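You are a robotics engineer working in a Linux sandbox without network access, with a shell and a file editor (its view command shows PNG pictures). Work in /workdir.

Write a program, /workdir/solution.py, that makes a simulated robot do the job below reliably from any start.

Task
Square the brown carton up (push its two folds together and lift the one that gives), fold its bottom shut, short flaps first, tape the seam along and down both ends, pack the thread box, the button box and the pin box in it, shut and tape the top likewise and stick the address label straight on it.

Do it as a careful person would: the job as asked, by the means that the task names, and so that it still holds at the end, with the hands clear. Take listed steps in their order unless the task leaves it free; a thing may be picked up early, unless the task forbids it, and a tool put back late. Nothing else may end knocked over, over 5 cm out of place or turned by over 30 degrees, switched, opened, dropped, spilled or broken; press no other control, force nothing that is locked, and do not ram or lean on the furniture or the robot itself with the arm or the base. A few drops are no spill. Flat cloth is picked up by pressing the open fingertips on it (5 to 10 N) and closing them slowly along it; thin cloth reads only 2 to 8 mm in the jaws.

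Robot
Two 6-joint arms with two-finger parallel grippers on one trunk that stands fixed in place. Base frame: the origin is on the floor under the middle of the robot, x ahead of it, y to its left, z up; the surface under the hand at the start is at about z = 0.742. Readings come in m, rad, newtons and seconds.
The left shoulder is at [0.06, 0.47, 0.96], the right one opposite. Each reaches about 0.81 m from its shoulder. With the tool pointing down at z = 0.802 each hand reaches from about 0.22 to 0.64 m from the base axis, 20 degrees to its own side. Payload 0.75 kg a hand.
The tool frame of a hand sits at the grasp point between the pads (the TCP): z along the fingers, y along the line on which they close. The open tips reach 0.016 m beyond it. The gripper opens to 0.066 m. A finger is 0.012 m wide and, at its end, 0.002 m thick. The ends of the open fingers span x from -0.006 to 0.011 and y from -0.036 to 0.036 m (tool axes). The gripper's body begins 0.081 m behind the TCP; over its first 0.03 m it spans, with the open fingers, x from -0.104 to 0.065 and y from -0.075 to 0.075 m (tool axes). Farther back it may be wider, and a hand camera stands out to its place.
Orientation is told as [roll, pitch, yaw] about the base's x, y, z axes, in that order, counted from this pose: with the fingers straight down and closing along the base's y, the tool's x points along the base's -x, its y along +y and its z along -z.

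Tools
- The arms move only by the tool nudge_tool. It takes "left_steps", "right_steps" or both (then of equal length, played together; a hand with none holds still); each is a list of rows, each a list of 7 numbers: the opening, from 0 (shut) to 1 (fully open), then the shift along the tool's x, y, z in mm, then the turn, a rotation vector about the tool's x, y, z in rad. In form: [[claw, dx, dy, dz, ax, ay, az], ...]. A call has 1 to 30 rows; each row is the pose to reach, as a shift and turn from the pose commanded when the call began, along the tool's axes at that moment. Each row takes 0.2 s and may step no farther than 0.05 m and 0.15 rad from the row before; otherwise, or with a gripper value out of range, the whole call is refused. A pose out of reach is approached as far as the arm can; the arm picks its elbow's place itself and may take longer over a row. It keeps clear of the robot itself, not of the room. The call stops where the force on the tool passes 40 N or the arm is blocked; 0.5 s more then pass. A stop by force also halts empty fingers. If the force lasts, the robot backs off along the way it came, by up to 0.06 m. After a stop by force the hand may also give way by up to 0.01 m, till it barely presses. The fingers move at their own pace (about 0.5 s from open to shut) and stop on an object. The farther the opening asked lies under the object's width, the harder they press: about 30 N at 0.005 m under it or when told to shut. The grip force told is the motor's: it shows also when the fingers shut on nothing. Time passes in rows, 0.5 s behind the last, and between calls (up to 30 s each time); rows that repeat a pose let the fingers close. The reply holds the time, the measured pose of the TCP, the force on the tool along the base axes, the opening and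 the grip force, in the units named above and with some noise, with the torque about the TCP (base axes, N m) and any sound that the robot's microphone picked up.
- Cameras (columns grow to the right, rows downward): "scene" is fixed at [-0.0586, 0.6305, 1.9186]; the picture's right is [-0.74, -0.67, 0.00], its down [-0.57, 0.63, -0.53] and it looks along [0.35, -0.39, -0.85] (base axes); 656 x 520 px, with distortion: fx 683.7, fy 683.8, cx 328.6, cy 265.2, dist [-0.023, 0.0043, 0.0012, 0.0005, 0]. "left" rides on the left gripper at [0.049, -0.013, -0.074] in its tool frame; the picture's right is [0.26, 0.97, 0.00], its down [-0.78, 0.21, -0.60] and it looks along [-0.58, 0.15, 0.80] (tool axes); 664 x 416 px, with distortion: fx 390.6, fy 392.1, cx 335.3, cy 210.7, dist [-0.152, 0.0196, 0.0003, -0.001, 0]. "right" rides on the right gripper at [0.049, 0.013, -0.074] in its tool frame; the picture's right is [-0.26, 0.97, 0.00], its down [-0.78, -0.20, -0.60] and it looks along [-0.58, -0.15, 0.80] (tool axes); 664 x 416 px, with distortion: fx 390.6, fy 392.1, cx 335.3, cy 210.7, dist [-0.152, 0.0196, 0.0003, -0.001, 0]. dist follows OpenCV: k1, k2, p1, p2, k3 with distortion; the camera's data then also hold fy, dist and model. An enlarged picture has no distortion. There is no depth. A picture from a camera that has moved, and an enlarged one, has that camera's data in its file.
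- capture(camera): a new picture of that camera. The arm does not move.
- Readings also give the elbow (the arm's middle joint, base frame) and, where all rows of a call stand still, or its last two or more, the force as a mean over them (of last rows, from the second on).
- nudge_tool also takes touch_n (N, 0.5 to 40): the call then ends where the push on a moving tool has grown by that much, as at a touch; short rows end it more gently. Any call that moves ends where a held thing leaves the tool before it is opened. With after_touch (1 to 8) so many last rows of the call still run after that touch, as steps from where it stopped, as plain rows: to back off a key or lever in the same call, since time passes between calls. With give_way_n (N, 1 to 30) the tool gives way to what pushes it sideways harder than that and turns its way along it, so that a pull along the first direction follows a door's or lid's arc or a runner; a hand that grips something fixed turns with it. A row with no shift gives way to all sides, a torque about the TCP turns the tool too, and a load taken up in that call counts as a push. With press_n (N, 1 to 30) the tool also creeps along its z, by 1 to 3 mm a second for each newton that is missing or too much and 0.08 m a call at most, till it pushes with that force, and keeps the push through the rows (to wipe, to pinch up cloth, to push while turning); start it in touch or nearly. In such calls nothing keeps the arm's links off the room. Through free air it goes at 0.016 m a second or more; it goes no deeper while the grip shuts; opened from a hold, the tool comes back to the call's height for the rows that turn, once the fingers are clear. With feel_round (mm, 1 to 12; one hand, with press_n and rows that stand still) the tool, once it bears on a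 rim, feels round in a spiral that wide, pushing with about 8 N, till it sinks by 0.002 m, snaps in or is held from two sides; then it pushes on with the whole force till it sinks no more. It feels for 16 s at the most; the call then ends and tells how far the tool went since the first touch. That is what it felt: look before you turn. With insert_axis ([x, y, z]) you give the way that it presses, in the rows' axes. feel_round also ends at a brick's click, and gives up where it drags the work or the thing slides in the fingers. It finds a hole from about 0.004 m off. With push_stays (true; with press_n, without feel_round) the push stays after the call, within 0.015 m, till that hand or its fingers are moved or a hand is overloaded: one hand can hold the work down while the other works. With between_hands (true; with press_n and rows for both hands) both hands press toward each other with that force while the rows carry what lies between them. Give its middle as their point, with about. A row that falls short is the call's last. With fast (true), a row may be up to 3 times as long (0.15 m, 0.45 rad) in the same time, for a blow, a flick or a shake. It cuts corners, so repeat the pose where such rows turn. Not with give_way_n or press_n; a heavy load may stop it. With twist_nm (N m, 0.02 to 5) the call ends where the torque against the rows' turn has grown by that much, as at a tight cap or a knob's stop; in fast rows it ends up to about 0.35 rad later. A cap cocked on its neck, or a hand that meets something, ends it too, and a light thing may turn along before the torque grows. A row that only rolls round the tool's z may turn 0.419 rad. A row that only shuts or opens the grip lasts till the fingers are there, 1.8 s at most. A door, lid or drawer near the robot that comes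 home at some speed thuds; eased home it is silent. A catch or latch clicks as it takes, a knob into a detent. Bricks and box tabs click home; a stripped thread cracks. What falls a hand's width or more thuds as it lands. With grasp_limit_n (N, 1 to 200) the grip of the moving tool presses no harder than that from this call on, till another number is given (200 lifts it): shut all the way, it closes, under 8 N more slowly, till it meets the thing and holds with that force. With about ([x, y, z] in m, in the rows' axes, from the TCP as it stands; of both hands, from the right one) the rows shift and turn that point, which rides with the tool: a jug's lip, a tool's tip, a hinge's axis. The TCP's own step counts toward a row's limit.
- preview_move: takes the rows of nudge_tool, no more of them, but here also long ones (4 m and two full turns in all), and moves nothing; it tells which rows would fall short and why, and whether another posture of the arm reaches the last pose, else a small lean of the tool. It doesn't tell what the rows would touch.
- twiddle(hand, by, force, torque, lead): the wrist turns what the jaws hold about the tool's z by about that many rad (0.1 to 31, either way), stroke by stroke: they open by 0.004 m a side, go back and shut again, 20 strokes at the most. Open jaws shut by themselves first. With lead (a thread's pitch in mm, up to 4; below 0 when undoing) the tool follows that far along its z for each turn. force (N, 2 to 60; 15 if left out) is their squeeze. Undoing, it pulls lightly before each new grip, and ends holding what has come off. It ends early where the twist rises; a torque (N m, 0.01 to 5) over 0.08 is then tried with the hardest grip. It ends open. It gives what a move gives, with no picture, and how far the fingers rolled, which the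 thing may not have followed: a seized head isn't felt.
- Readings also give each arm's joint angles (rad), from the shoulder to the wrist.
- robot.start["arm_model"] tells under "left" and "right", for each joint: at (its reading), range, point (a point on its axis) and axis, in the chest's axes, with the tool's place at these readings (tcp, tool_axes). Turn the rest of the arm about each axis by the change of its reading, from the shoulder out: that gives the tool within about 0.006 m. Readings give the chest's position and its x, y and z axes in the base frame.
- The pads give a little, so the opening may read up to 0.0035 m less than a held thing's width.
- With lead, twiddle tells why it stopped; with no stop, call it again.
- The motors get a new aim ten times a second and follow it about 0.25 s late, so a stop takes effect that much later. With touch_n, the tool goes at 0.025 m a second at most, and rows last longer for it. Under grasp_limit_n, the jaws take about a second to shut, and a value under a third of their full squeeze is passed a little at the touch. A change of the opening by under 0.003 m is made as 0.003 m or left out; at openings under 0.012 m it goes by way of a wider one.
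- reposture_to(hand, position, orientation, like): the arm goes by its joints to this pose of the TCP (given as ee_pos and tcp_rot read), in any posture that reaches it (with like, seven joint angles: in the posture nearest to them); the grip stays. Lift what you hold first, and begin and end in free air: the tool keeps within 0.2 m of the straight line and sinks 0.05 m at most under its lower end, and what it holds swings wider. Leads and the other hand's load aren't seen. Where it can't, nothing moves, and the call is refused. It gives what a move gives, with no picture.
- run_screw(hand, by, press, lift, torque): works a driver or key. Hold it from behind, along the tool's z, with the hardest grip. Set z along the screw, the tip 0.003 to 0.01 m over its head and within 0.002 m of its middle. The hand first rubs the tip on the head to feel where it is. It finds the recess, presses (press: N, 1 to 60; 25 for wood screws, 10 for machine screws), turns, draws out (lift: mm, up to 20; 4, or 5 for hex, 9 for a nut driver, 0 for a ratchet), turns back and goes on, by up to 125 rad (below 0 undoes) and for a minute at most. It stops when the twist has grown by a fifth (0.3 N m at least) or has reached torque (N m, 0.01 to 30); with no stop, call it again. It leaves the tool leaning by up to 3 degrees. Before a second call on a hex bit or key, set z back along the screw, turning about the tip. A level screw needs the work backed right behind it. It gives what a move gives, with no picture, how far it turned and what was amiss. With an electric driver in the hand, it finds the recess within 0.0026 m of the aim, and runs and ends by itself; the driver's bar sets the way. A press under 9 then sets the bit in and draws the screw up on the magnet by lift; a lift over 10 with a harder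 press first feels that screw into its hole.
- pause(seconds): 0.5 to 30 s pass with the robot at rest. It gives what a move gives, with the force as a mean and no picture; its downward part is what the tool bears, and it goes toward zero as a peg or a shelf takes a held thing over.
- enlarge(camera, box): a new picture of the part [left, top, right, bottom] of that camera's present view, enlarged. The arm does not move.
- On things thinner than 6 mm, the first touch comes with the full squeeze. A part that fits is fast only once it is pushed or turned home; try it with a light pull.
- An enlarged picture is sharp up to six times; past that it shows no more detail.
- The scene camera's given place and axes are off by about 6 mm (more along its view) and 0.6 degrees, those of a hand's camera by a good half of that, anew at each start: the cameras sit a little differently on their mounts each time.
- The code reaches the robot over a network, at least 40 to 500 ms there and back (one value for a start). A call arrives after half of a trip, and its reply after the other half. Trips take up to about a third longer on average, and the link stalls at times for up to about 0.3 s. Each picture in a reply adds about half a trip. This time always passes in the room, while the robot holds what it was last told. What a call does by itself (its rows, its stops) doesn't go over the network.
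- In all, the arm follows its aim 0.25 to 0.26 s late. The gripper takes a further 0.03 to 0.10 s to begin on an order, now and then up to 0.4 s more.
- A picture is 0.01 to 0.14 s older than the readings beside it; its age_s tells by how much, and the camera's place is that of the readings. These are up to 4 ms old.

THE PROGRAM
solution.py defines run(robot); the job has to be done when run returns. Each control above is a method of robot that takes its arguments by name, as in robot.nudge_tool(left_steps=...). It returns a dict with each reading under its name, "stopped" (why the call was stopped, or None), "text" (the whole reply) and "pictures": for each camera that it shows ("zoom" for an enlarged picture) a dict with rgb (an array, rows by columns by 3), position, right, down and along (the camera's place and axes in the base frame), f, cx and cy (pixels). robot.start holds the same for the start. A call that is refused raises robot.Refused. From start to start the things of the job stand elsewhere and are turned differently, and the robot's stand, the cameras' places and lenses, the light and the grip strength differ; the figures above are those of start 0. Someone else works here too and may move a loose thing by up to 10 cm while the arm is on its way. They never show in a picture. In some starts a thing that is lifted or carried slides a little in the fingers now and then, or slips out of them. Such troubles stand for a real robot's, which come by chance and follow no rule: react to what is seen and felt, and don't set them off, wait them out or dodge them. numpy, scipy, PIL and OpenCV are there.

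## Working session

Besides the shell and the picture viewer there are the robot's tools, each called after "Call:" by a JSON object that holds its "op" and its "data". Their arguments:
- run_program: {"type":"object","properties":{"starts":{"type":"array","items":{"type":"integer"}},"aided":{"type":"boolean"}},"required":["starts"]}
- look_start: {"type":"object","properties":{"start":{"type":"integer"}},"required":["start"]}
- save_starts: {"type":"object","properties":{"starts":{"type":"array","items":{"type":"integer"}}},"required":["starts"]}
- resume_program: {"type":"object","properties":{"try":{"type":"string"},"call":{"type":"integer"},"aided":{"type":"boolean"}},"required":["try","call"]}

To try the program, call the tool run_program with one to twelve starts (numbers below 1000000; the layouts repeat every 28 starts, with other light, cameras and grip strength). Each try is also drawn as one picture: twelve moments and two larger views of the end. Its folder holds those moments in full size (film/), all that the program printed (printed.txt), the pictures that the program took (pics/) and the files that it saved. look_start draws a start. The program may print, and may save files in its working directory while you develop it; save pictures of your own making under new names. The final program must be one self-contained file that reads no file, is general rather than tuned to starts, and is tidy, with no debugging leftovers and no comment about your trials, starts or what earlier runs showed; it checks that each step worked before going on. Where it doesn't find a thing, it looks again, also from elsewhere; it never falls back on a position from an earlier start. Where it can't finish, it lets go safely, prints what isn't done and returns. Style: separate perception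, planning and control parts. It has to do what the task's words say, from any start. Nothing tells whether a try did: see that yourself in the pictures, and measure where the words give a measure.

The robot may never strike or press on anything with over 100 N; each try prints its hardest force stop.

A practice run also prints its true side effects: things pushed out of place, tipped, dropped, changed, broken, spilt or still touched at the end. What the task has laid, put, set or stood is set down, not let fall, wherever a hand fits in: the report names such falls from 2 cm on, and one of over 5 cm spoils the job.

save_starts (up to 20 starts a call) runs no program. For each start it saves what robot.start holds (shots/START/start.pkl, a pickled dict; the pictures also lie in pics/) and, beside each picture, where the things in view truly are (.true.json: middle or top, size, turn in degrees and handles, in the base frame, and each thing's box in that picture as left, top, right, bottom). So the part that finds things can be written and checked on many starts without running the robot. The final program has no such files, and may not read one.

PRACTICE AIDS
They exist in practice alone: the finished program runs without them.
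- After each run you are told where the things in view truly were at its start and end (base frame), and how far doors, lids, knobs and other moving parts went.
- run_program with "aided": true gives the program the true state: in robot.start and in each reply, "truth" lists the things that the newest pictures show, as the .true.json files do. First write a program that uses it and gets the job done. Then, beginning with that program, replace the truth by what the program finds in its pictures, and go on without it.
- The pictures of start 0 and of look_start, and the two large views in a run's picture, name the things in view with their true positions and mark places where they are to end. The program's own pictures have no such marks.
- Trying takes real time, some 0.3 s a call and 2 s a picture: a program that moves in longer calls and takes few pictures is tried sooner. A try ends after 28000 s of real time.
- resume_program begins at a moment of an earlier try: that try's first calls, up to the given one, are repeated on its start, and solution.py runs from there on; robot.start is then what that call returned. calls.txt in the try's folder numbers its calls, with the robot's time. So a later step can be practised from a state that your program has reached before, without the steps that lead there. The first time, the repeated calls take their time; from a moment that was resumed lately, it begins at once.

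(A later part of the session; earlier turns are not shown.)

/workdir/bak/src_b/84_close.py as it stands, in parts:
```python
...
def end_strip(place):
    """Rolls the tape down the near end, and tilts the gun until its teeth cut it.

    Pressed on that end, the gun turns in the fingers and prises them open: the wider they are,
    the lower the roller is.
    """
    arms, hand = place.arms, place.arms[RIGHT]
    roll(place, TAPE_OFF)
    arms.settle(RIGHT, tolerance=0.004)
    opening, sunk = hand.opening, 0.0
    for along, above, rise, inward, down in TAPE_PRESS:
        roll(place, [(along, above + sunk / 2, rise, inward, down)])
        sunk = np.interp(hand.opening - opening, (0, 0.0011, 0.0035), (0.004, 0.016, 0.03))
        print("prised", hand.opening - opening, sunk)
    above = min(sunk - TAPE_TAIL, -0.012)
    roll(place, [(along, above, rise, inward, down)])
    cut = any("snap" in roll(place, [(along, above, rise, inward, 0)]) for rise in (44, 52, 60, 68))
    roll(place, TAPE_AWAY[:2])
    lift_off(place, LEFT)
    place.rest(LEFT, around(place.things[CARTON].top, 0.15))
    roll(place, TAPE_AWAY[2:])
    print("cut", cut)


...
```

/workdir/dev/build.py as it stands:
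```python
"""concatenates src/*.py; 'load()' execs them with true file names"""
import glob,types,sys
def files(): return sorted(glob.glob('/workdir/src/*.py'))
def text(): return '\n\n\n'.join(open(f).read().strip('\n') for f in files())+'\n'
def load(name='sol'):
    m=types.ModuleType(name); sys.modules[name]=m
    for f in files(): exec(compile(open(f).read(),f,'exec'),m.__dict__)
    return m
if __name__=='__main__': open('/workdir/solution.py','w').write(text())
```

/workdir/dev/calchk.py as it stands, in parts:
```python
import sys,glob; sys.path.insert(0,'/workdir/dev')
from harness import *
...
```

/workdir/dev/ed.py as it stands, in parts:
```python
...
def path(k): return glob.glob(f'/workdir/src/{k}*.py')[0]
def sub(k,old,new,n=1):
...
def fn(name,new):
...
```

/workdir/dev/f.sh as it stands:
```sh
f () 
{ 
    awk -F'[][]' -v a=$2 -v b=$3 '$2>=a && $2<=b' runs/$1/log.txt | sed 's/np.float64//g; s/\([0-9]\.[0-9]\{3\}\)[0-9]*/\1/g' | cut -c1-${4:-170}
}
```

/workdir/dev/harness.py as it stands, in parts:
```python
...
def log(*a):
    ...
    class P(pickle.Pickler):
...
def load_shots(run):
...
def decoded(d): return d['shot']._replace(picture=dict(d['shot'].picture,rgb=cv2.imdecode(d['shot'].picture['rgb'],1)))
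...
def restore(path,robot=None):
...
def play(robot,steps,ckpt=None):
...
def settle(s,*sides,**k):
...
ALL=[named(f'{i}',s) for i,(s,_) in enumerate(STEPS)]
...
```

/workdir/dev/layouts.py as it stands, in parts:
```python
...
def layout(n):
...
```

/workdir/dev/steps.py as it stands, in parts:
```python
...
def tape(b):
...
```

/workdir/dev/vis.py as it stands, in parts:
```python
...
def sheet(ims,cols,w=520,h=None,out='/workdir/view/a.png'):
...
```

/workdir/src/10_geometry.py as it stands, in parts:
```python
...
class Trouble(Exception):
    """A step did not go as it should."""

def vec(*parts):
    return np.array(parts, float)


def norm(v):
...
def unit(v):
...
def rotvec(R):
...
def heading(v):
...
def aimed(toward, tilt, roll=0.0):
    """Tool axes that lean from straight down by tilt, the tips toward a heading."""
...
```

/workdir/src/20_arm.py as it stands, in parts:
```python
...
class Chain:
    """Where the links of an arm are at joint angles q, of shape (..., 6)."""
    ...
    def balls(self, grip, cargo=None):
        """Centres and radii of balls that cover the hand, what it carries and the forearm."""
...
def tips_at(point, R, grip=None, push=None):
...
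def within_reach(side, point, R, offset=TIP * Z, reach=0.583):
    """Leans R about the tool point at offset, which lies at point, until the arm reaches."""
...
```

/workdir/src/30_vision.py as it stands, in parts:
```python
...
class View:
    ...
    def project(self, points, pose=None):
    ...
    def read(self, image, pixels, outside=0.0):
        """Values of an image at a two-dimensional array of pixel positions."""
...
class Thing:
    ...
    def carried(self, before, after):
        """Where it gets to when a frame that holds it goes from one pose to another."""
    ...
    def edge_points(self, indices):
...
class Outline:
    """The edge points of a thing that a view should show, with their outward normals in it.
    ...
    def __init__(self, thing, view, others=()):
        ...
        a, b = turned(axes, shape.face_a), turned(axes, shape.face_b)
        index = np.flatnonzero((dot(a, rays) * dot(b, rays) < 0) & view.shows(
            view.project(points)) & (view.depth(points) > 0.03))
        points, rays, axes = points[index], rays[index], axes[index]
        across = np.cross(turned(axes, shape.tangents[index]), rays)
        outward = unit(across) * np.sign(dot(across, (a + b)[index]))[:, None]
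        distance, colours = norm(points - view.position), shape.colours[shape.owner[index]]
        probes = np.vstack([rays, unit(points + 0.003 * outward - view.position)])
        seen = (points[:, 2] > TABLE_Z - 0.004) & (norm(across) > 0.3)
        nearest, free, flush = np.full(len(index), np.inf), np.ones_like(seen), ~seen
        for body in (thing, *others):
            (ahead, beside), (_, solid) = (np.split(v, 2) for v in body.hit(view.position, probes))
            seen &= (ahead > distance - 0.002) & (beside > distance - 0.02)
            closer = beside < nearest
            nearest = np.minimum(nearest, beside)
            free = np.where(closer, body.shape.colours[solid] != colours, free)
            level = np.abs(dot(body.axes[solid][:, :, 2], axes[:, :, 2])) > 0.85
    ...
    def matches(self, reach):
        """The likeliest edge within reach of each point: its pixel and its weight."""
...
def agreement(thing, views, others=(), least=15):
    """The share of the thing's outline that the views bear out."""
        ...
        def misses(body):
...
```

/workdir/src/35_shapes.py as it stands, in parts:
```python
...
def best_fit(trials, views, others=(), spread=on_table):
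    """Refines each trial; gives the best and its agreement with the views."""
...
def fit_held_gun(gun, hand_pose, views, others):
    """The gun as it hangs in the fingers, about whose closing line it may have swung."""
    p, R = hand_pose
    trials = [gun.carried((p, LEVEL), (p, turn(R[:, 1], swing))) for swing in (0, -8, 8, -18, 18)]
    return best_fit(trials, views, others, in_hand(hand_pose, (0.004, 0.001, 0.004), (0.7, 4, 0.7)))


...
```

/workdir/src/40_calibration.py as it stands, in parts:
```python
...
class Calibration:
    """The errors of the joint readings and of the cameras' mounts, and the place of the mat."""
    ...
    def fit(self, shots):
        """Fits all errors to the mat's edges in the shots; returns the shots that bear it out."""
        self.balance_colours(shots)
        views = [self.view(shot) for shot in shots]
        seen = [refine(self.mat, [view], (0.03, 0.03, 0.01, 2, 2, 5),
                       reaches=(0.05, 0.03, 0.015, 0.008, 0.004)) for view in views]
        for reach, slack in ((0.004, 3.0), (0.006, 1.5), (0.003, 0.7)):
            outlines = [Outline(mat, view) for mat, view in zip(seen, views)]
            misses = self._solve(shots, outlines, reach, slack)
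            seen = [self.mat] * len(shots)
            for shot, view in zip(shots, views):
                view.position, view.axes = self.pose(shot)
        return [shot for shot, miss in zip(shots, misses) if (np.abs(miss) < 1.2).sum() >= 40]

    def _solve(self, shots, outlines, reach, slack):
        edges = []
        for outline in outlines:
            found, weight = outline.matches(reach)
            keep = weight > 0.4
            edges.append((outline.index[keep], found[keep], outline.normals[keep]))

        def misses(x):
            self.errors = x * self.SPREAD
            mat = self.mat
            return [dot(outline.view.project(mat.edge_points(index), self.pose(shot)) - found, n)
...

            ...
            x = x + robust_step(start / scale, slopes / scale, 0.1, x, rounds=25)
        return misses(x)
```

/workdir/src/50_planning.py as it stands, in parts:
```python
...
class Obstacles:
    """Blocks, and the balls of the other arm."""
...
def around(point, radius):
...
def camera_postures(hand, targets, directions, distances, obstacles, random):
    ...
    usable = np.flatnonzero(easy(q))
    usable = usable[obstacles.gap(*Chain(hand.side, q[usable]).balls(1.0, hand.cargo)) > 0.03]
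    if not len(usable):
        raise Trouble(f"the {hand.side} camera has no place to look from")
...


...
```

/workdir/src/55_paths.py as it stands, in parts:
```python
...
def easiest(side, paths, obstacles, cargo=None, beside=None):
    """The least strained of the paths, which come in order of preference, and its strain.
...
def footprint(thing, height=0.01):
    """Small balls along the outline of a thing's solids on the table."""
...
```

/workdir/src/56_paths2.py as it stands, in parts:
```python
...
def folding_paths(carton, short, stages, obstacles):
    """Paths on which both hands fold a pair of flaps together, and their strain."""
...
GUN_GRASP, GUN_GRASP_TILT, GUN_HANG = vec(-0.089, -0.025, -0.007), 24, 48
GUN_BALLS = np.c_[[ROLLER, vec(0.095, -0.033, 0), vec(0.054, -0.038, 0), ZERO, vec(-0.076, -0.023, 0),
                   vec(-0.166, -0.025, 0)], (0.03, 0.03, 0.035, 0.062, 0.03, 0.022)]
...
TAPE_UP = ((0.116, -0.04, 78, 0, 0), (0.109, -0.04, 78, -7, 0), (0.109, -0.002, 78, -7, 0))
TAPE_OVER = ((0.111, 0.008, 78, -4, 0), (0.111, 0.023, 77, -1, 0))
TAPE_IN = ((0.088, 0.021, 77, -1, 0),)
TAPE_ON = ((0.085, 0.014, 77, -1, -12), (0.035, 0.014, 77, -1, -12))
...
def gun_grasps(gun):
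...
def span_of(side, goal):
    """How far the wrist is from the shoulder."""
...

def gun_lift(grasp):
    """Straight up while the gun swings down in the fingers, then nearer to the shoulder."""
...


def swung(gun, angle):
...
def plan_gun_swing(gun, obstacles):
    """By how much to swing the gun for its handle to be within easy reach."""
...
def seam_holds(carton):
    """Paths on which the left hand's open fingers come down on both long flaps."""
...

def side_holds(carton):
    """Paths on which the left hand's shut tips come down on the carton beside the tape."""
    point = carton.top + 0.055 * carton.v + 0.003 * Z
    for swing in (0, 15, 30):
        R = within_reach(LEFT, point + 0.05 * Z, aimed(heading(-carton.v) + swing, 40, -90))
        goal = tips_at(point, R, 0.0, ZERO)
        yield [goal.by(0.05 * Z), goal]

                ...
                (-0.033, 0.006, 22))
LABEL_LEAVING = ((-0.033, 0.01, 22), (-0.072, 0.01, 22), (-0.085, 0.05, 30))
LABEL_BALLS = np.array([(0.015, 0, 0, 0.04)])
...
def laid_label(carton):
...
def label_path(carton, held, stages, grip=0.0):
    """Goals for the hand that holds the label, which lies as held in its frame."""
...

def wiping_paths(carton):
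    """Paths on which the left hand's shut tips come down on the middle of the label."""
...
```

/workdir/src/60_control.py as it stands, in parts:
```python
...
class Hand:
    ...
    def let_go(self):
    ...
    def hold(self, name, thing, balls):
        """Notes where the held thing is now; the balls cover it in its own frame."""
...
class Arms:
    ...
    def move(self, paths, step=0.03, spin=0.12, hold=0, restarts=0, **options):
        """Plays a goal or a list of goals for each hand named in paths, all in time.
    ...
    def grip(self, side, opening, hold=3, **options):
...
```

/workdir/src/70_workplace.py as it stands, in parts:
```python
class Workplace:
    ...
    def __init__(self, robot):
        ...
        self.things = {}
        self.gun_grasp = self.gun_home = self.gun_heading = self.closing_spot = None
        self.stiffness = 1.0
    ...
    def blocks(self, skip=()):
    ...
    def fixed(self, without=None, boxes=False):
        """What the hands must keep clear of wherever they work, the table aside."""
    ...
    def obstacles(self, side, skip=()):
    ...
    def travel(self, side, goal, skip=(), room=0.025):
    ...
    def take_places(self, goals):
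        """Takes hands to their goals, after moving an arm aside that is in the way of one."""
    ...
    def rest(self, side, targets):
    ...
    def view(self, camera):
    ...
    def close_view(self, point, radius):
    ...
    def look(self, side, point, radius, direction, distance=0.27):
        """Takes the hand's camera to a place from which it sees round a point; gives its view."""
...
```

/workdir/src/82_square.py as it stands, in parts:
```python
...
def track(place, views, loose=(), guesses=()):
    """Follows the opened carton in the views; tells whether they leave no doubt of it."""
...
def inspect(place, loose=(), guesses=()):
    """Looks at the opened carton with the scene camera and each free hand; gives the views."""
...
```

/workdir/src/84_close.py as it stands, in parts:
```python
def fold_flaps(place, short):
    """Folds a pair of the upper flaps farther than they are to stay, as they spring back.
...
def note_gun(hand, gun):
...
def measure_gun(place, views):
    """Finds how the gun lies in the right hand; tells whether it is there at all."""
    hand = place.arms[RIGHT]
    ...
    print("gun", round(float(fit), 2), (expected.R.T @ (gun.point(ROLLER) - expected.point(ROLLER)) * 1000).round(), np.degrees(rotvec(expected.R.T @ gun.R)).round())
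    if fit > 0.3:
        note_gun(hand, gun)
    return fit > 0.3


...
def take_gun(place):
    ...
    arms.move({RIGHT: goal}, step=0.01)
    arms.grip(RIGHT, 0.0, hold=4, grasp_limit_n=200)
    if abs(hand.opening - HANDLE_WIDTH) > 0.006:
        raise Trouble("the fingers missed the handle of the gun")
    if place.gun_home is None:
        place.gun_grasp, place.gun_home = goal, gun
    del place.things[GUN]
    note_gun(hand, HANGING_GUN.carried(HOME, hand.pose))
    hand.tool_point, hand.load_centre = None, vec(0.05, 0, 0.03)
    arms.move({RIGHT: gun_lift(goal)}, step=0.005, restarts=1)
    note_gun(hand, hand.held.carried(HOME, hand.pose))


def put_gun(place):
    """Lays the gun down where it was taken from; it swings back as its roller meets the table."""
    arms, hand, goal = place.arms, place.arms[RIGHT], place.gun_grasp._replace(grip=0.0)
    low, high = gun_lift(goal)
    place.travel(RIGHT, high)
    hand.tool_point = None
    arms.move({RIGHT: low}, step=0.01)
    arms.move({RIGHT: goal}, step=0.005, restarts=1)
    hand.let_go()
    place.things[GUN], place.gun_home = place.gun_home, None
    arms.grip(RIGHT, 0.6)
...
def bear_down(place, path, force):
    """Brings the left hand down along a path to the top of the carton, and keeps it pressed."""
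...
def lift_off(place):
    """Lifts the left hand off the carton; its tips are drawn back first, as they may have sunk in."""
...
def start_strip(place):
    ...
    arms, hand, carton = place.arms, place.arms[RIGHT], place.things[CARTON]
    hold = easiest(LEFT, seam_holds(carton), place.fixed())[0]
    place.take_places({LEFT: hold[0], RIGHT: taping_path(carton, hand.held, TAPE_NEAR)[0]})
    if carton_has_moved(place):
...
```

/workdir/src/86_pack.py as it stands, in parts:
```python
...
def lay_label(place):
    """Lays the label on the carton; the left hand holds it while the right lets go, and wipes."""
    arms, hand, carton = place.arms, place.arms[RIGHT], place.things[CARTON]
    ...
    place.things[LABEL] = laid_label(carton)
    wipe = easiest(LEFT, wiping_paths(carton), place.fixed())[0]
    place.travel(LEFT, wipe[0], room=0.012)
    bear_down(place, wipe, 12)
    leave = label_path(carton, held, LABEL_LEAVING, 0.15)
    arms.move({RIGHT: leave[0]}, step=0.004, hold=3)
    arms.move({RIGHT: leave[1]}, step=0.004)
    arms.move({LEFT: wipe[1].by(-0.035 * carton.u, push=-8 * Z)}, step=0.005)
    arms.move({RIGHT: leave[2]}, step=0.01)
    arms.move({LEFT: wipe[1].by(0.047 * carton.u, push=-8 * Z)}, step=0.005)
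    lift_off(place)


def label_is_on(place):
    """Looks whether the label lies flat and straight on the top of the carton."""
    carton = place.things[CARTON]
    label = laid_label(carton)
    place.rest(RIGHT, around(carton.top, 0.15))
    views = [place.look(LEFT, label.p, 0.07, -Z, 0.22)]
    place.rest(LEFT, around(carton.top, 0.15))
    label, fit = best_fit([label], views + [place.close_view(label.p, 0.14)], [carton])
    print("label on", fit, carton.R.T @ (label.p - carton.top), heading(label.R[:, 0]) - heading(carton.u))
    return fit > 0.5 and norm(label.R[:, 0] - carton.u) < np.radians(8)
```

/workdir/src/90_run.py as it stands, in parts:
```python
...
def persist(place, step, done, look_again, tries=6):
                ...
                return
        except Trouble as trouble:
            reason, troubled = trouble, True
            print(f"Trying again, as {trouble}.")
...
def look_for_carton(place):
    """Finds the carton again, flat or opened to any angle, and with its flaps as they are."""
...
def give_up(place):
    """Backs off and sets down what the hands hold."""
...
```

```bash
cd /workdir; cat dev/calchk.py | head -30; cat > /tmp/e2.py <<'E'
import sys; sys.path.insert(0,'/workdir/dev')
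from ed import *
sub('30','''seen = (points[:, 2] > TABLE_Z - 0.004) & (norm(across) > 0.3)''','''seen = norm(across) > 0.3''')
sub('40','''            misses = self._solve(shots, outlines, reach, slack)
''','''            self._solve(shots, outlines, reach, slack)
''')
sub('40','''        return [shot for shot, miss in zip(shots, misses) if (np.abs(miss) < 1.2).sum() >= 40]
''','''        return [shot for shot, view in zip(shots, views) if self._bears_out(view)]

    def _bears_out(self, view):
        """Whether a view shows both the long and the short edges of the mat where they belong."""
        outline = Outline(self.mat, view)
        found, weight = outline.matches(0.003)
        near = (weight > 0.4) & (norm(found - outline.pixels) < 1.2)
        counts = np.abs(MAT_SHAPE.tangents[outline.index[near], :2]).sum(0)
        return counts.sum() >= 40 and counts.min() >= 8
''')
sub('40','''        return misses(x)''','''        self.errors = x * self.SPREAD''')
E
python3 /tmp/e2.py; cat > dev/refit.py <<'E'
import sys,glob,os; sys.path.insert(0,'/workdir/dev')
from harness import *
for run in sorted(glob.glob('/workdir/runs/'+sys.argv[1])):
    run=os.path.basename(run)
    try: P=restore(run+'/0')
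    except FileNotFoundError: continue
    n=G['n']; S=[decoded(d) for d in load_shots(run) if d['n']<=n]; C=Calibration(P.calibration.rough_mat)
    cams=[s.camera for s in C.fit(S)]; d=(C.errors-P.calibration.errors)/C.SPREAD
    print(run,len(S),[cams.count(c) for c in ('scene',*SIDES)],'mat shift',((C.mat.p-P.calibration.mat.p)*1000).round(1)[:2],'max change',np.abs(d).max().round(2),'max err',np.abs(C.errors/C.SPREAD).max().round(1))
E
python3 dev/refit.py '087_*'
```

```text
import sys,glob; sys.path.insert(0,'/workdir/dev')
from harness import *
mats=pickle.load(open('/workdir/dev/mats.pkl','rb'))
for run in sorted(sum((glob.glob(f'/workdir/runs/{a}') for a in sys.argv[1:]),[])):
    run=run.split('/')[-1]
    try: P=restore(run+'/1')
    except Exception: continue
    T=G['truth']; o=''
    for k,n,off in ((CARTON,'brown carton',ZERO),(GUN,'blue tape gun',vec(.037,.0075,0)),(FEEDER,'address label',ZERO),*((b,b,ZERO) for b in BOX_SIZES)):
        if n in T: t=P.things[k]; o+=f" {k.split()[0][:3]} {((t.p-vec(*T[n]['centre'])-turn(Z,T[n]['yaw'])@off)*1000).round().astype(int)[:2]}"
    print(run,G['n'],P.things['mat'].p[:2].round(3),o)
087_start10 18 [2, 8, 8] mat shift [ 0. -0.] max change 0.0 max err 3.3
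087_start11 18 [2, 8, 8] mat shift [0. 0.] max change 0.0 max err 2.8
087_start12 18 [2, 7, 8] mat shift [-0. -0.] max change 0.0 max err 2.3
087_start14 18 [2, 8, 8] mat shift [-0.  0.] max change 0.0 max err 1.8
087_start2 18 [2, 7, 7] mat shift [0. 0.] max change 0.0 max err 2.2
087_start3 18 [2, 8, 8] mat shift [ 0. -0.] max change 0.0 max err 1.8
087_start4 18 [2, 8, 7] mat shift [ 0.1 -0. ] max change 1.04 max err 3.0
087_start5 18 [2, 7, 8] mat shift [-0.  0.] max change 0.01 max err 2.5
087_start6 18 [2, 8, 8] mat shift [-0.  0.] max change 0.05 max err 2.5
087_start7 18 [2, 8, 8] mat shift [0. 0.] max change 0.0 max err 1.8
087_start8 18 [2, 8, 6] mat shift [ 0. -0.] max change 0.0 max err 2.4
087_start9 18 [2, 8, 8] mat shift [-0.  0.] max change 0.01 max err 1.5
```

```bash
cd /workdir; grep -h 'label on' runs/087_*/log.txt | sed 's/\([0-9]\.[0-9]\{3\}\)[0-9]*/\1/g'; cat > /tmp/l.py <<'E'
import sys; sys.path.insert(0,'/workdir/dev')
from harness import *
from vis import sheet
ims=[]
for s in (3,5,9,10):
    run=f'087_start{s}'; P=restore(run+'/10'); S=load_shots(run)
    n=[int(l[1:l.index(']')]) for l in open(f'/workdir/runs/{run}/log.txt') if 'label on' in l][0]
    D=[d for d in S if d['n']<=n][-2:]; c=D[-1]['things'][CARTON]; lab=laid_label(c)
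    V=[P.calibration.view(decoded(d)) for d in D]
    T=D[-1]['truth']; print(run,T.get('address label',{}).get('centre'),T.get('address label',{}).get('yaw'),T['brown carton']['yaw'],lab.p.round(3),heading(c.u).round(1), T['brown carton']['centre'],c.p.round(3))
    fit,a=best_fit([lab],V,[c]); print('   ',fit.p.round(3),heading(fit.R[:,0]).round(1),[round(float(agreement(fit,[v],[c])),2) for v in V])
    for d,v in zip(D,V):
        im=decoded(d).picture['rgb'].copy()
        for m,col in ((lab,(255,0,0)),(fit,(0,0,255))):
            for px in v.project(m.edge_points(slice(None))).round().astype(int): cv2.circle(im,tuple(map(int,px)),1,col,-1)
        ims.append(im)
sheet(ims,4,w=420)
E
python3 /tmp/l.py
```

```text
[894] label on 0.480 [0.000 0.032 0.002] -2.422
[523] label on 0.516 [-0.002   0.029  0.002] -2.132
[544] label on 0.548 [-0.000  0.030  0.002] -2.236
[559] label on 0.558 [0.000 0.032  0.002] -2.489
[554] label on 0.437 [0.002 0.039 0.002] -6.488
[736] label on 0.337 [0.000 0.034 0.002] -7.473
[750] label on 0.587 [0.001 0.033 0.002] 2.731
[604] label on 0.5 [-0.002  0.031  0.002] -3.313
087_start3 [0.48, -0.018, 0.842] -118.0 -27.0 [ 0.431 -0.003  0.842] -22.1 [0.495, 0.016, 0.792] [ 0.393 -0.098  0.792]
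    [0.436 0.003 0.842] -28.6 [0.42, 0.45]
087_start5 [0.495, -0.037, 0.843] -116.0 -26.0 [ 0.429 -0.009  0.842] -19.6 [0.509, 0.0, 0.792] [ 0.395 -0.104  0.792]
    [ 0.43  -0.006  0.842] -27.0 [0.36, 0.31]
087_start9 [0.471, -0.026, 0.842] -115.0 -24.0 [ 0.432 -0.003  0.842] -21.4 [0.482, 0.013, 0.792] [ 0.395 -0.098  0.792]
    [ 0.43  -0.002  0.842] -24.7 [0.59, 0.36]
087_start10 [0.452, -0.037, 0.843] -115.0 -27.0 [ 0.417 -0.019  0.842] -23.8 [0.466, -0.004, 0.792] [ 0.376 -0.112  0.792]
    [ 0.418 -0.019  0.842] -26.2 [0.48, 0.47]
```

View /workdir/view/a.png

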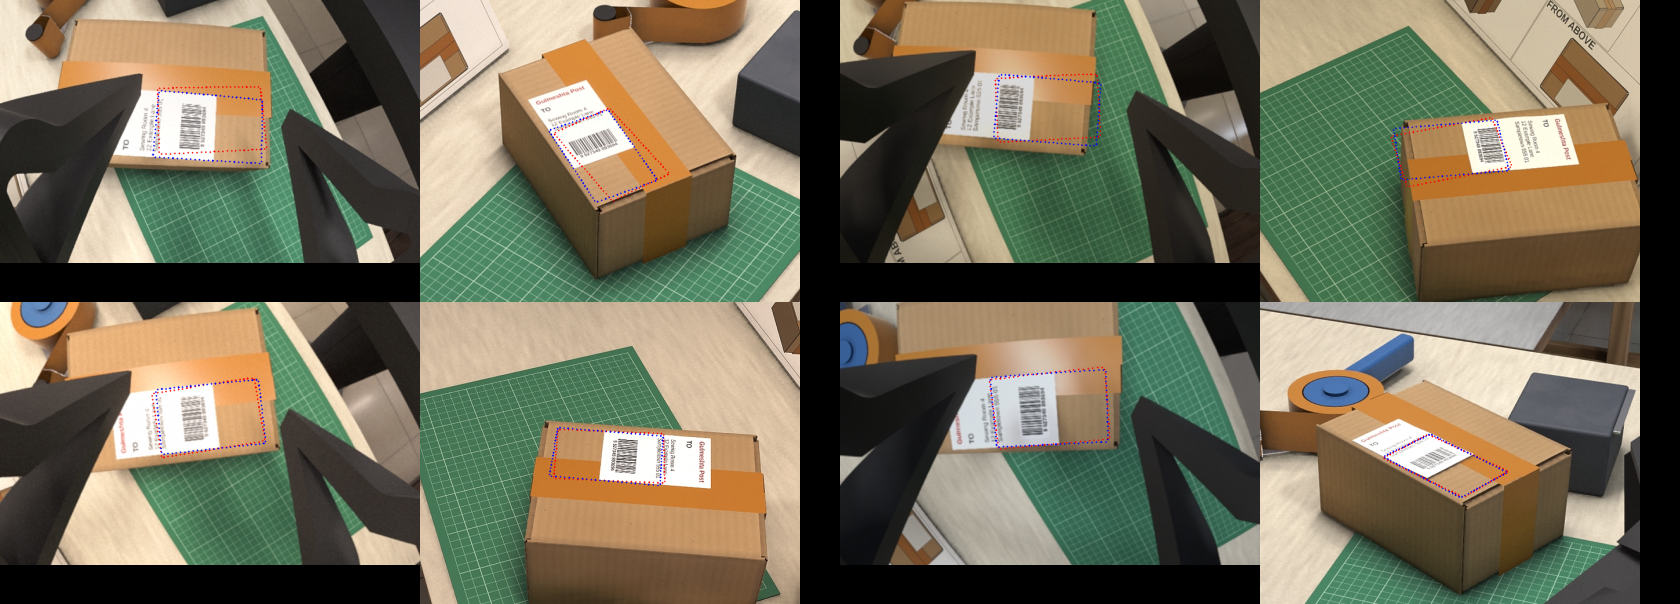

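```bash
cd /workdir; for s in 2 3 5 6 7 8 9 10 11 12 14; do echo "$s: $(grep -h '\] gun ' runs/087_start$s/log.txt | sed 's/ gun//; s/  */ /g; s/\.\([] ]\)/\1/g' | tr '\n' ';')"; done; . dev/f.sh; grep -h 'CKPT' runs/087_start6/log.txt | cut -d' ' -f1,3 | tr '\n' ' '; echo; grep -h 'CKPT' runs/087_start8/log.txt | cut -d' ' -f1,3 | tr '\n' ' '; echo; grep -E '!!|Trying|recognise tape' runs/087_start8/log.txt | cut -c1-130 | sed -n 1,50p
```

```text
2: [239] 0.51 [1 1 0] [0 1 0];
3: [244] 0.61 [ 5 2 14] [-0 -2 1];[465] 0.61 [ 4 4 23] [-1 -4 1];
5: [296] 0.83 [ 5 7 21] [-0 -4 1];[512] 0.82 [ 4 4 17] [-0 -3 1];[580] 0.81 [ 4 4 19] [-0 -3 1];[649] 0.8 [ 4 4 20] [-0 -4 1];
6: [248] 0.65 [ 1 4 16] [-1 -2 1];[460] 0.66 [-13 2 76] [ -0 -24 0];[530] 0.69 [ 1 6 21] [-1 -3 1];[598] 0.69 [ 0 5 18] [-1 -2 1];[666] 0.66 [ 3 4 17] [-2 -2 0];
7: [283] 0.62 [3 0 3] [-0 -0 0];
8: [376] 0.52 [-13 0 62] [ 0 -19 0];[595] 0.61 [2 0 5] [ 0 -0 -0];
9: [240] 0.63 [6 3 3] [-0 -0 0];[449] 0.71 [ 0 5 24] [-1 -3 1];[516] 0.72 [ 7 2 14] [-0 -2 0];
10: [235] 0.62 [ 3 3 22] [-0 -4 1];[303] 0.6 [6 2 9] [ 0 -1 0];[375] 0.62 [ 5 3 13] [ 0 -2 1];[446] 0.59 [ 4 5 22] [-1 -4 1];[661] 0.39 [ 2 5 28] [-1 -9 1];[736] 0.53 [ 5 10 25] [-1 -7 2];[806] 0.63 [ 2 2 14] [ 0 -3 0];
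11: [219] 0.59 [ 2 -1 10] [ 0 -1 -0];[433] 0.62 [-1 -0 37] [-0 -9 -0];
12: [215] 0.51 [ 2 -1 6] [ 0 -1 -0];[432] 0.51 [ 2 -1 8] [ 0 -1 -0];
14: [260] 0.64 [6 0 5] [-0 -0 -0];[477] 0.73 [-2 1 -1] [-0 1 -0];
[57] 0 [71] 1 [162] 2 [192] 3 [223] 4 [293] 5 [316] 6 [391] 7 [408] 8 [437] 9 [711] 10 [750] 11 [752] 12 
[49] 0 [66] 1 [150] 2 [174] 3 [224] 4 [421] 5 [444] 6 [524] 7 [540] 8 [572] 9 
[63] recognise tape gun [ 0.724 -0.294  0.769] 86 [0.63]
[227] recognise tape gun [ 0.724 -0.294  0.769] 85 [0.76]
[235] recognise tape gun [ 0.717 -0.289  0.769] 43 [0.9]
[238] recognise tape gun [ 0.718 -0.289  0.769] 43 [0.85]
[245] !! stopped in row 4 (right hand): the force on the tool passed its limit at 40 N (the readings are from after the stop); the
[246] !! stopped in row 4 (right hand): the force on the tool passed its limit at 40 N (the readings are from after the stop); the
[246] Trying again, as stopped in row 4 (right hand): the force on the tool passed its limit at 40 N (the readings are from after 
[251] !! stopped in row 2 (right hand): the force on the tool passed its limit at 40 N (the readings are from after the stop); the
[252] !! stopped in row 3 (right hand): the force on the tool passed its limit at 40 N (the readings are from after the stop); the
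[255] !! stopped in row 8 (right hand): the force on the tool passed its limit at 40 N (the readings are from after the stop); the
[255] Trying again, as stopped in row 8 (right hand): the force on the tool passed its limit at 40 N (the readings are from after 
[260] !! stopped in row 2 (right hand): the force on the tool passed its limit at 40 N (the readings are from after the stop); the
[261] !! stopped in row 3 (right hand): the force on the tool passed its limit at 40 N (the readings are from after the stop); the
[263] !! stopped in row 4 (right hand): the force on the tool passed its limit at 40 N (the readings are from after the stop); the
[263] Trying again, as stopped in row 4 (right hand): the force on the tool passed its limit at 40 N (the readings are from after 
[277] recognise tape gun [ 0.717 -0.292  0.769] 43 [0.85]
[279] recognise tape gun [ 0.717 -0.292  0.769] 43 [0.84]
[300] recognise tape gun [ 0.717 -0.292  0.769] 43 [0.85]
[307] !! stopped in row 9 (right hand): the force on the tool passed its limit at 40 N (the readings are from after the stop); the
[308] !! stopped in row 4 (right hand): the force on the tool passed its limit at 40 N (the readings are from after the stop); the
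[308] Trying again, as stopped in row 4 (right hand): the force on the tool passed its limit at 40 N (the readings are from after 
[313] !! stopped in row 3 (right hand): the force on the tool passed its limit at 40 N (the readings are from after the stop); the
[314] !! stopped in row 3 (right hand): the force on the tool passed its limit at 40 N (the readings are from after the stop); the
[318] !! stopped in row 8 (right hand): the force on the tool passed its limit at 40 N (the readings are from after the stop); the
[318] Trying again, as stopped in row 8 (right hand): the force on the tool passed its limit at 40 N (the readings are from after 
[332] recognise tape gun [ 0.718 -0.294  0.769] 43 [0.85]
[334] recognise tape gun [ 0.718 -0.294  0.769] 43 [0.85]
[354] recognise tape gun [ 0.718 -0.294  0.769] 43 [0.85]
[413] recognise tape gun [ 0.722 -0.298  0.769] 43 [0.86]
[575] recognise tape gun [ 0.722 -0.298  0.769] 43 [0.82]
[630] recognise tape gun [ 0.731 -0.305  0.769] 43 [0.8]
[657] Trying again, as the carton does not look as it should.
[665] recognise tape gun [ 0.73  -0.305  0.769] 43 [0.73]
```

```bash
cd /workdir; cat dev/layouts.py | head -30; cat > /tmp/g.py <<'E'
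import sys; sys.path.insert(0,'/workdir/dev')
from harness import *
import layouts
o=[]
for n in range(28):
    L=layouts.layout(n); T=L if isinstance(L,dict) else L[0]
    gun=T[GUN]; fx=Obstacles(STAND+T[FEEDER].blocks())
    a=plan_gun_swing(gun,fx); g=swung(gun,a); grasp=next(gun_grasps(g))[1]
    inward=unit((SHOULDER[RIGHT]-grasp.p)*vec(1,1,0)); pull=np.clip(span_of(RIGHT,grasp)-.49,0,.07)
    o.append(f"{n}:{a}/{span_of(RIGHT,grasp):.3f}/{1000*fx.gap(*footprint(g.at(g.p+pull*inward))):.0f}")
print(' '.join(o))
E
python3 /tmp/g.py; for r in runs/08[07]_start*; do python3 - $r <<'E'
import sys,re
L=open(sys.argv[1]+'/log.txt').read().split('\n'); o=[]
for i,l in enumerate(L):
    if '!!' in l and 'force on' in l and any('recognise tape gun' in x for x in L[max(0,i-2):i+3]): o.append(l[:l.index(']')+1])
if o: print(sys.argv[1],*o)
E
done
```

```text
import sys; sys.path.insert(0,'/workdir/dev')
from vis import *
M=pickle.load(open('/workdir/dev/mats.pkl','rb'))
def from_truth(T):
    o={}
    if 'brown carton' in T: t=T['brown carton']; o[CARTON]=lying_carton(*t['centre'][:2],t['yaw'])
    for k in BOX_SIZES:
        if k in T: o[k]=Thing(BOX_SHAPES[k],vec(*T[k]['centre']),turn(Z,T[k]['yaw']))
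    if 'address label' in T: t=T['address label']; o[FEEDER]=Thing(FEEDER_SHAPE,vec(*t['centre'][:2],LABEL_Z),turn(Z,t['yaw']+90))
    if 'blue tape gun' in T: t=T['blue tape gun']; R=turn(Z,t['yaw']); o[GUN]=Thing(GUN_SHAPE,vec(*t['centre'])+R@vec(.037,.0075,0),R)
    return o
def layout(n):
    T={}
    for c in ('left','right','scene'): T.update({t['name']:t for t in json.load(open(f'/workdir/shots/{n}/pics/000_{c}.true.json'))['things']})
    o=from_truth(T); mat=Thing(MAT_SHAPE,M[n][0],LEVEL)
    if GUN not in o:
        r=pickle.load(open(f'/workdir/shots/{n}/start.pkl','rb')); v=View(r['pictures']['scene'],rballs(r)); g,a=find(KINDS[GUN],[v],(.4,.8,-.5,-.1),list(o.values()))
        o[GUN]=g if a>.3 and abs(heading(g.R[:,0])-90)<30 else Thing(GUN_SHAPE,o[FEEDER].p*vec(1,1,0)+vec(.21,-.03,GUN_Z),turn(Z,90))
    return o,mat,Thing(POSTER_SHAPE,*M[n][1:])
def fixed_blocks(o,poster): return STAND+[poster_block(poster)]+o[GUN].blocks()+o[FEEDER].blocks()
0:0/0.518/26 1:0/0.502/54 2:0/0.509/115 3:0/0.520/39 4:0/0.563/-9 5:0/0.525/15 6:0/0.520/21 7:-60/0.528/46 8:-50/0.547/98 9:0/0.517/24 10:0/0.483/63 11:0/0.493/56 12:0/0.489/62 13:0/0.519/34 14:-20/0.542/140 15:-10/0.549/-2 16:0/0.549/33 17:-30/0.530/88 18:0/0.485/54 19:0/0.544/75 20:0/0.505/41 21:-20/0.523/19 22:0/0.525/26 23:0/0.517/27 24:-30/0.545/39 25:0/0.543/-1 26:0/0.468/76 27:-10/0.545/8
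runs/087_start8 [245] [246] [263] [307] [308] [318]
```

```bash
cd /workdir; cat > /tmp/e3.py <<'E'
import sys; sys.path.insert(0,'/workdir/dev')
from ed import *
fn('gun_lift','''def gun_lift(grasp, gun, obstacles):
    """Draws the gun nearer if the arm is stretched, and lifts it while it swings in the fingers."""
    inward = unit((SHOULDER[RIGHT] - grasp.p) * vec(1, 1, 0))
    pull = next((pull for pull in np.arange(span_of(RIGHT, grasp) - 0.5, 0.02, -0.01)
                 if obstacles.gap(*footprint(gun.at(gun.p + pull * inward))) > 0.015), 0.0)
    return [grasp.by(by * inward + up * Z, grip=0.0)
            for by, up in ((0, 0), (pull, 0), (pull, 0.1), (pull + 0.02, 0.15))]
''')
sub('84','''    arms.grip(RIGHT, 0.0, hold=4, grasp_limit_n=200)
    if abs(hand.opening - HANDLE_WIDTH) > 0.006:
        raise Trouble("the fingers missed the handle of the gun")
    if place.gun_home is None:
        place.gun_grasp, place.gun_home = goal, gun
    del place.things[GUN]
    note_gun(hand, HANGING_GUN.carried(HOME, hand.pose))
    hand.tool_point, hand.load_centre = None, vec(0.05, 0, 0.03)
    arms.move({RIGHT: gun_lift(goal)}, step=0.005, restarts=1)
''','''    arms.grip(RIGHT, 0.0, hold=6, grasp_limit_n=SWINGING_GRIP)
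    if abs(hand.opening - HANDLE_WIDTH) > 0.006:
        raise Trouble("the fingers missed the handle of the gun")
    lift = gun_lift(goal, gun, place.fixed(without=GUN))
    if place.gun_home is None:
        place.gun_lift, place.gun_home = lift, gun
    del place.things[GUN]
    hand.hold(GUN, gun, GUN_BALLS)
    arms.move({RIGHT: lift[1]}, step=0.008, restarts=2)
    note_gun(hand, HANGING_GUN.carried(HOME, hand.pose))
    hand.tool_point, hand.load_centre = None, vec(0.05, 0, 0.03)
    arms.move({RIGHT: lift[2:]}, step=0.005, restarts=2)
    arms.grip(RIGHT, 0.0, grasp_limit_n=200)
''')
sub('84','''    arms, hand, goal = place.arms, place.arms[RIGHT], place.gun_grasp._replace(grip=0.0)
    low, high = gun_lift(goal)
    place.travel(RIGHT, high)
    hand.tool_point = None
    arms.move({RIGHT: low}, step=0.01)
    arms.move({RIGHT: goal}, step=0.005, restarts=1)
    hand.let_go()
''','''    arms, hand = place.arms, place.arms[RIGHT]
    home, down, low, high = place.gun_lift
    place.travel(RIGHT, high)
    hand.tool_point = None
    arms.move({RIGHT: low}, step=0.01, restarts=2)
    arms.move({RIGHT: down}, step=0.005, restarts=2)
    hand.load = 0.0
    arms.move({RIGHT: home}, step=0.008, restarts=2)
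    hand.let_go()
''')
sub('70','self.gun_grasp =','self.gun_lift =')
sub('56','''GUN_BALLS = np.c_''','''SWINGING_GRIP = 22
GUN_BALLS = np.c_''')
sub('84','''    if fit > 0.3:
        note_gun(hand, gun)
    return fit > 0.3
''','''    if fit < 0.3:
        return False
    note_gun(hand, gun)
    return norm(rotvec(hand.held.R @ HANGING_GUN.R.T)) < np.radians(14)
''')
sub('84','''tells whether it is there at all."""''','''tells whether it is fit for taping."""''')
sub('35','for swing in (0, -8, 8, -18, 18)]','for swing in (0, -8, 8, -20, 20)]')
sub('56','(0.111, 0.023, 77, -1, 0))','(0.111, 0.028, 77, -1, 0))')
sub('56','TAPE_IN = ((0.088, 0.021, 77, -1, 0),)','TAPE_IN = ((0.088, 0.026, 77, -1, 0),)')
fn('side_holds','''def side_holds(carton):
    """Paths on which the left hand's shut tips come down on the carton beside the tape."""
    for along, swing in itertools.product((0, -0.025, -0.05), (0, 15)):
        point = carton.top + carton.R @ vec(along, 0.055, 0.003)
        goal = tips_at(point, aimed(heading(-carton.v) + swing, 40, -90), 0.0, ZERO)
        yield [goal.by(0.05 * Z), goal]
''')
fn('wiping_paths','''def dabbing_paths(carton, along):
    """Paths on which the left hand's shut tips come down on the label, so far along it."""
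    point = carton.top + carton.R @ vec(along, LABEL_ASIDE + 0.002, 0.002)
    for swing in (0, -12, 12):
        R = within_reach(LEFT, point + 0.04 * Z, aimed(heading(-carton.v) + swing, 36, -90))
        goal = tips_at(point, R, 0.0, ZERO)
        yield [goal.by(0.04 * Z), goal]
''')
sub('86','''    wipe = easiest(LEFT, wiping_paths(carton), place.fixed())[0]
    place.travel(LEFT, wipe[0], room=0.012)
    bear_down(place, wipe, 12)
    leave = label_path(carton, held, LABEL_LEAVING, 0.15)
    arms.move({RIGHT: leave[0]}, step=0.004, hold=3)
    arms.move({RIGHT: leave[1]}, step=0.004)
    arms.move({LEFT: wipe[1].by(-0.035 * carton.u, push=-8 * Z)}, step=0.005)
    arms.move({RIGHT: leave[2]}, step=0.01)
    arms.move({LEFT: wipe[1].by(0.047 * carton.u, push=-8 * Z)}, step=0.005)
    lift_off(place)
''','''    dabs = [easiest(LEFT, dabbing_paths(carton, along), place.fixed())[0]
            for along in (-0.005, 0.036, -0.038)]
    place.travel(LEFT, dabs[0][0], room=0.012)
    bear_down(place, dabs[0], 12)
    leave = label_path(carton, held, LABEL_LEAVING, 0.15)
    arms.move({RIGHT: leave[0]}, step=0.004, hold=3)
    arms.move({RIGHT: leave[1:]}, step=0.004)
    lift_off(place)
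    for dab in dabs[1:]:
        arms.move({LEFT: dab[0]})
        bear_down(place, dab, 8)
        lift_off(place)
''')
sub('86','the left hand holds it while the right lets go, and wipes."""','the left hand holds it while the right lets go, and dabs it."""')
sub('56','(-0.072, 0.01, 22), (-0.085, 0.05, 30))','(-0.078, 0.01, 22), (-0.088, 0.05, 30))')
fn('label_is_on','''def label_is_on(place):
    """Looks whether the label lies flat and straight on the top of the carton."""
    top = place.things[CARTON].top
    place.rest(RIGHT, around(top, 0.15))
    views = [place.look(LEFT, place.things[LABEL].p, 0.07, -Z, 0.24)]
    place.rest(LEFT, around(top, 0.15))
    views.insert(0, place.close_view(top, 0.2))
    del place.things[LABEL]
    if not track(place, views):
        views = inspect(place)
    carton = place.things[CARTON]
    label, fit = best_fit([laid_label(carton)], views, [carton])
    place.things[LABEL] = label
    print("label on", fit, carton.R.T @ (label.p - carton.top), heading(label.R[:, 0]) - heading(carton.u))
    return fit > 0.5 and norm(label.R[:, 0] - carton.u) < np.radians(8)
''')
sub('50','''    usable = usable[obstacles.gap(*Chain(hand.side, q[usable]).balls(1.0, hand.cargo)) > 0.03]
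''','''    if len(usable):
        usable = usable[obstacles.gap(*Chain(hand.side, q[usable]).balls(1.0, hand.cargo)) > 0.03]
''')
sub('10','''def vec(*parts):''','''# Pictures that show nothing of what is looked for can leave a fit without any points.
FAILURES = (Trouble, ValueError, np.linalg.LinAlgError, cv2.error)


def vec(*parts):''')
sub('90','''        except Trouble as trouble:
            reason, troubled''','''        except FAILURES as trouble:
            reason, troubled''')
sub('90','''    except Trouble as trouble:
        print(f"A hand''','''    except FAILURES as trouble:
        print(f"A hand''')
sub('90','''        except Trouble as trouble:
            give_up(place)''','''        except FAILURES as trouble:
            give_up(place)''')
E
python3 /tmp/e3.py; python3 dev/names.py; grep -n 'gun_lift\|wiping\|gun_grasp\b' dev/*.py | cut -c1-160; cat dev/D; cat dev/dry.py
```

```text
unused ['least_squares', 'slope', 'NEUTRAL', 'run']
#!/bin/bash
export OMP_NUM_THREADS=1; cd /workdir; python3 dev/dry.py $(seq 0 2 27) > /tmp/d1 2>&1 &  python3 dev/dry.py $(seq 1 2 27) > /tmp/d2 2>&1; wait; cat /tmp/d1 /tmp/d2 | cut -c1-${1:-300} | grep -v 's {}$' | head -40
"""dry run of the whole job with perfect perception and arms: python3 dev/dry.py N.."""
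import sys,traceback; sys.path.insert(0,'/workdir/dev')
from layouts import *
import sol
OUT=[]; sol.print=lambda *a:OUT.append(' '.join(map(str,a))) if str(a[0])[:4] in('Tryi','Stop') else None
class R:
    class Refused(Exception): pass
S={}
def caller():
    return next(f.name for f in traceback.extract_stack()[::-1] if '/src/8' in f.filename or '/src/9' in f.filename)
def _send(s,rows,options):
    P=S['place']; S['calls']+=1
    for side,row in rows.items():
        H=s[side]; last=row[-1]; G=[c.goal for c in row]
        q=joint_path(side,np.array([g.p for g in G]),np.array([g.R for g in G]),H.read_q)
        qs=joint_path(side,np.array([c.p for c in row]),np.array([c.R for c in row]),H.read_q)
        if joint_room(qs).min()<0: OUT.append(f'sent out of reach {side} {caller()}')
        b=Chain(side,q).balls(max(g.grip for g in G),H.cargo); O=s[OTHER[side]]
        for name,bl in [('stand',STAND),('poster',[P.fixtures['poster']])]+[(k,t.blocks()) for k,t in P.things.items() if k not in('mat',CARTON,LABEL)]:
            gap=Obstacles(bl).gap(*b).min(); who=caller()
            if gap<(0.002 if name not in('stand','poster') else -.004) and not (name==GUN and 'gun' in who or name in BOX_SIZES and 'box' in who or name==FEEDER and who=='take_label'): S['hit'][(who,side[0],name)]=min(gap,S['hit'].get((who,side[0],name),1))
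        H.sent,H.aim,H.rubbing=last[:2],last.goal,last.rubbing; H.read_q=q[-1]; H.read=(last.goal.p+last.goal.push*vec(1,1,0)*.0002,last.goal.R); w=0
        near=[k for k,t in P.things.items() if k in BOX_SIZES and norm(t.p-H.read[0])<.06]
        if H.holding in BOX_SIZES or near: w=BOX_SIZES[H.holding or near[0]][1]
        if H.holding==GUN or GUN in P.things and norm(P.things[GUN].point(GUN_GRASP)-H.read[0])<.02: w=.02
        H.opening=max(w,JAW*last.goal.grip)
    gap=gap_between(*[Chain(h,s[h].q).balls(s[h].aim.grip,s[h].cargo) for h in SIDES])
    if gap<-.006: S['hit'][(caller(),'arms')]=min(gap,S['hit'].get((caller(),'arms'),1))
Arms._send=_send; Arms.call=lambda s,*a,**k:None; Arms.get_in_step=lambda s,h:None
def feel(s,side,d): s.shift(side,.009*d); return s[side].pose[0]
Arms.feel=feel
Workplace.view=Workplace.close_view=lambda *a:None
sol.search_carton=sol.track_carton=lambda g,*a:(g[0],.8); sol.best_fit=lambda t,*a:(t[0],.8); sol.share_in_carton=lambda *a:1; sol.tape_marks=lambda *a:np.ones(10)
def dry(n):
    o,mat,poster=layout(n); r=R(); r.start=pickle.load(open(f'/workdir/shots/{n}/start.pkl','rb')); P=Workplace(r); S.update(place=P,calls=0,hit={}); OUT.clear(); t0=time.time()
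    P.things.update(o,mat=mat); P.fixtures['poster']=poster_block(poster); del P.fixtures['clutter']; moved=[]
    try:
        for step,name in STEPS[2:]: step(P)
    except Trouble as e: OUT.append(f'FAILED {name}: {e}')
    except Exception: OUT.append(traceback.format_exc()[-600:])
    print(n,f"{S['calls']} calls {time.time()-t0:.0f}s",{' '.join(k):round(v*1000) for k,v in S['hit'].items()},*dict.fromkeys(OUT),flush=True)
if __name__=='__main__':
    for n in sys.argv[1:]: dry(int(n))
```

```bash
cd /workdir; cat > /tmp/e4.py <<'E'
import sys; sys.path.insert(0,'/workdir/dev')
from ed import *
sub('84','''    hand.hold(GUN, gun, GUN_BALLS)
    arms.move({RIGHT: lift[1]}, step=0.008, restarts=2)
    note_gun(hand, HANGING_GUN.carried(HOME, hand.pose))
    hand.tool_point, hand.load_centre = None, vec(0.05, 0, 0.03)
    arms.move({RIGHT: lift[2:]}, step=0.005, restarts=2)
    arms.grip(RIGHT, 0.0, grasp_limit_n=200)
''','''    hand.hold(GUN, HANGING_GUN.carried(HOME, hand.pose), GUN_BALLS)
    arms.move({RIGHT: lift[1]}, step=0.008, restarts=2)
    hand.load, hand.load_centre = GUN_MASS, vec(0.05, 0, 0.03)
    arms.move({RIGHT: lift[2:]}, step=0.005, restarts=2)
''')
sub('84','''    arms.move({RIGHT: lift[2:]}, step=0.005, restarts=2)
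    note_gun(hand, hand.held.carried(HOME, hand.pose))
''','''    arms.move({RIGHT: lift[2:]}, step=0.005, restarts=2)
''')
sub('84','''    hold = easiest(LEFT, seam_holds(carton), place.fixed())[0]
''','''    note_gun(hand, hand.held.carried(HOME, hand.pose))
    arms.grip(RIGHT, 0.0, grasp_limit_n=200)
    hold = easiest(LEFT, seam_holds(carton), place.fixed())[0]
''')
E
python3 /tmp/e4.py; sed -n '/^def take_gun/,/^def bear_down/p' src/84_close.py | head -48; cat > solution.py <<'E'
import sys; sys.path.insert(0,'/workdir/dev')
from harness import *
def one(place,short,side,upto):
    """fold one flap only, the other hand pinching nothing: makes the flaps unequal"""
    arms=place.arms; carton=place.things[CARTON]; fold,back=(SHORT_FOLD,SHORT_RETURN) if short else (LONG_FOLD,LONG_RETURN)
    paths,cost=folding_paths(carton,short,fold+back,place.fixed())
    place.take_places({s: p[0] for s,p in paths.items()}); arms.settle(*SIDES)
    arms.move({s: p[1:4] for s,p in paths.items()}, step=0.01)
    arms.move({side: paths[side][4:upto]}, step=0.01)
    arms.move({s: [p[-2],p[-1]] if s==side else [p[2],p[0]] for s,p in paths.items()}, step=0.02)
    look_for_carton(place)
def exp(place):
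    one(place,True,LEFT,8); log('RETRY short'); fold_flaps(place,True)
    one(place,False,LEFT,7); log('RETRY long'); fold_flaps(place,False)
def run(robot): play(robot,[exp,ALL[10],ALL[11],ALL[12]],'087_start2/8')
E
python3 dev/names.py; (dev/D > /tmp/D.out 2>&1 &)
```

```text
def take_gun(place):
    """Grips the gun by its handle; lifted, it swings down until it bears on the palm."""
    arms, hand, gun = place.arms, place.arms[RIGHT], place.things[GUN]
    angle = plan_gun_swing(gun, place.fixed(without=GUN))
    if angle:
        if place.gun_heading is None:
            place.gun_heading = heading(gun.R[:, 0])
        swing_gun(place, angle)
        return
    path = easiest(RIGHT, gun_grasps(gun), place.fixed(without=GUN))[0]
    place.take_places({RIGHT: path[0]})
    path = last_look(place, GUN, gun_views(place), path)
    if not path:
        return
    goal, gun = path[1], place.things[GUN]
    arms.move({RIGHT: goal.by(0.025 * Z)})
    arms.settle(RIGHT)
    arms.move({RIGHT: goal}, step=0.01)
    arms.grip(RIGHT, 0.0, hold=6, grasp_limit_n=SWINGING_GRIP)
    if abs(hand.opening - HANDLE_WIDTH) > 0.006:
        raise Trouble("the fingers missed the handle of the gun")
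    lift = gun_lift(goal, gun, place.fixed(without=GUN))
    if place.gun_home is None:
        place.gun_lift, place.gun_home = lift, gun
    del place.things[GUN]
    hand.hold(GUN, HANGING_GUN.carried(HOME, hand.pose), GUN_BALLS)
    arms.move({RIGHT: lift[1]}, step=0.008, restarts=2)
    hand.load, hand.load_centre = GUN_MASS, vec(0.05, 0, 0.03)
    arms.move({RIGHT: lift[2:]}, step=0.005, restarts=2)


def put_gun(place):
    """Lays the gun down where it was taken from; it swings back as its roller meets the table."""
    arms, hand = place.arms, place.arms[RIGHT]
    home, down, low, high = place.gun_lift
    place.travel(RIGHT, high)
    hand.tool_point = None
    arms.move({RIGHT: low}, step=0.01, restarts=2)
    arms.move({RIGHT: down}, step=0.005, restarts=2)
    hand.load = 0.0
    arms.move({RIGHT: home}, step=0.008, restarts=2)
    hand.let_go()
    place.things[GUN], place.gun_home = place.gun_home, None
    arms.grip(RIGHT, 0.6)
    arms.shift(RIGHT, 0.08 * Z)
    locate(place, GUN, gun_views(place))


unused ['least_squares', 'slope', 'NEUTRAL', 'run']
```

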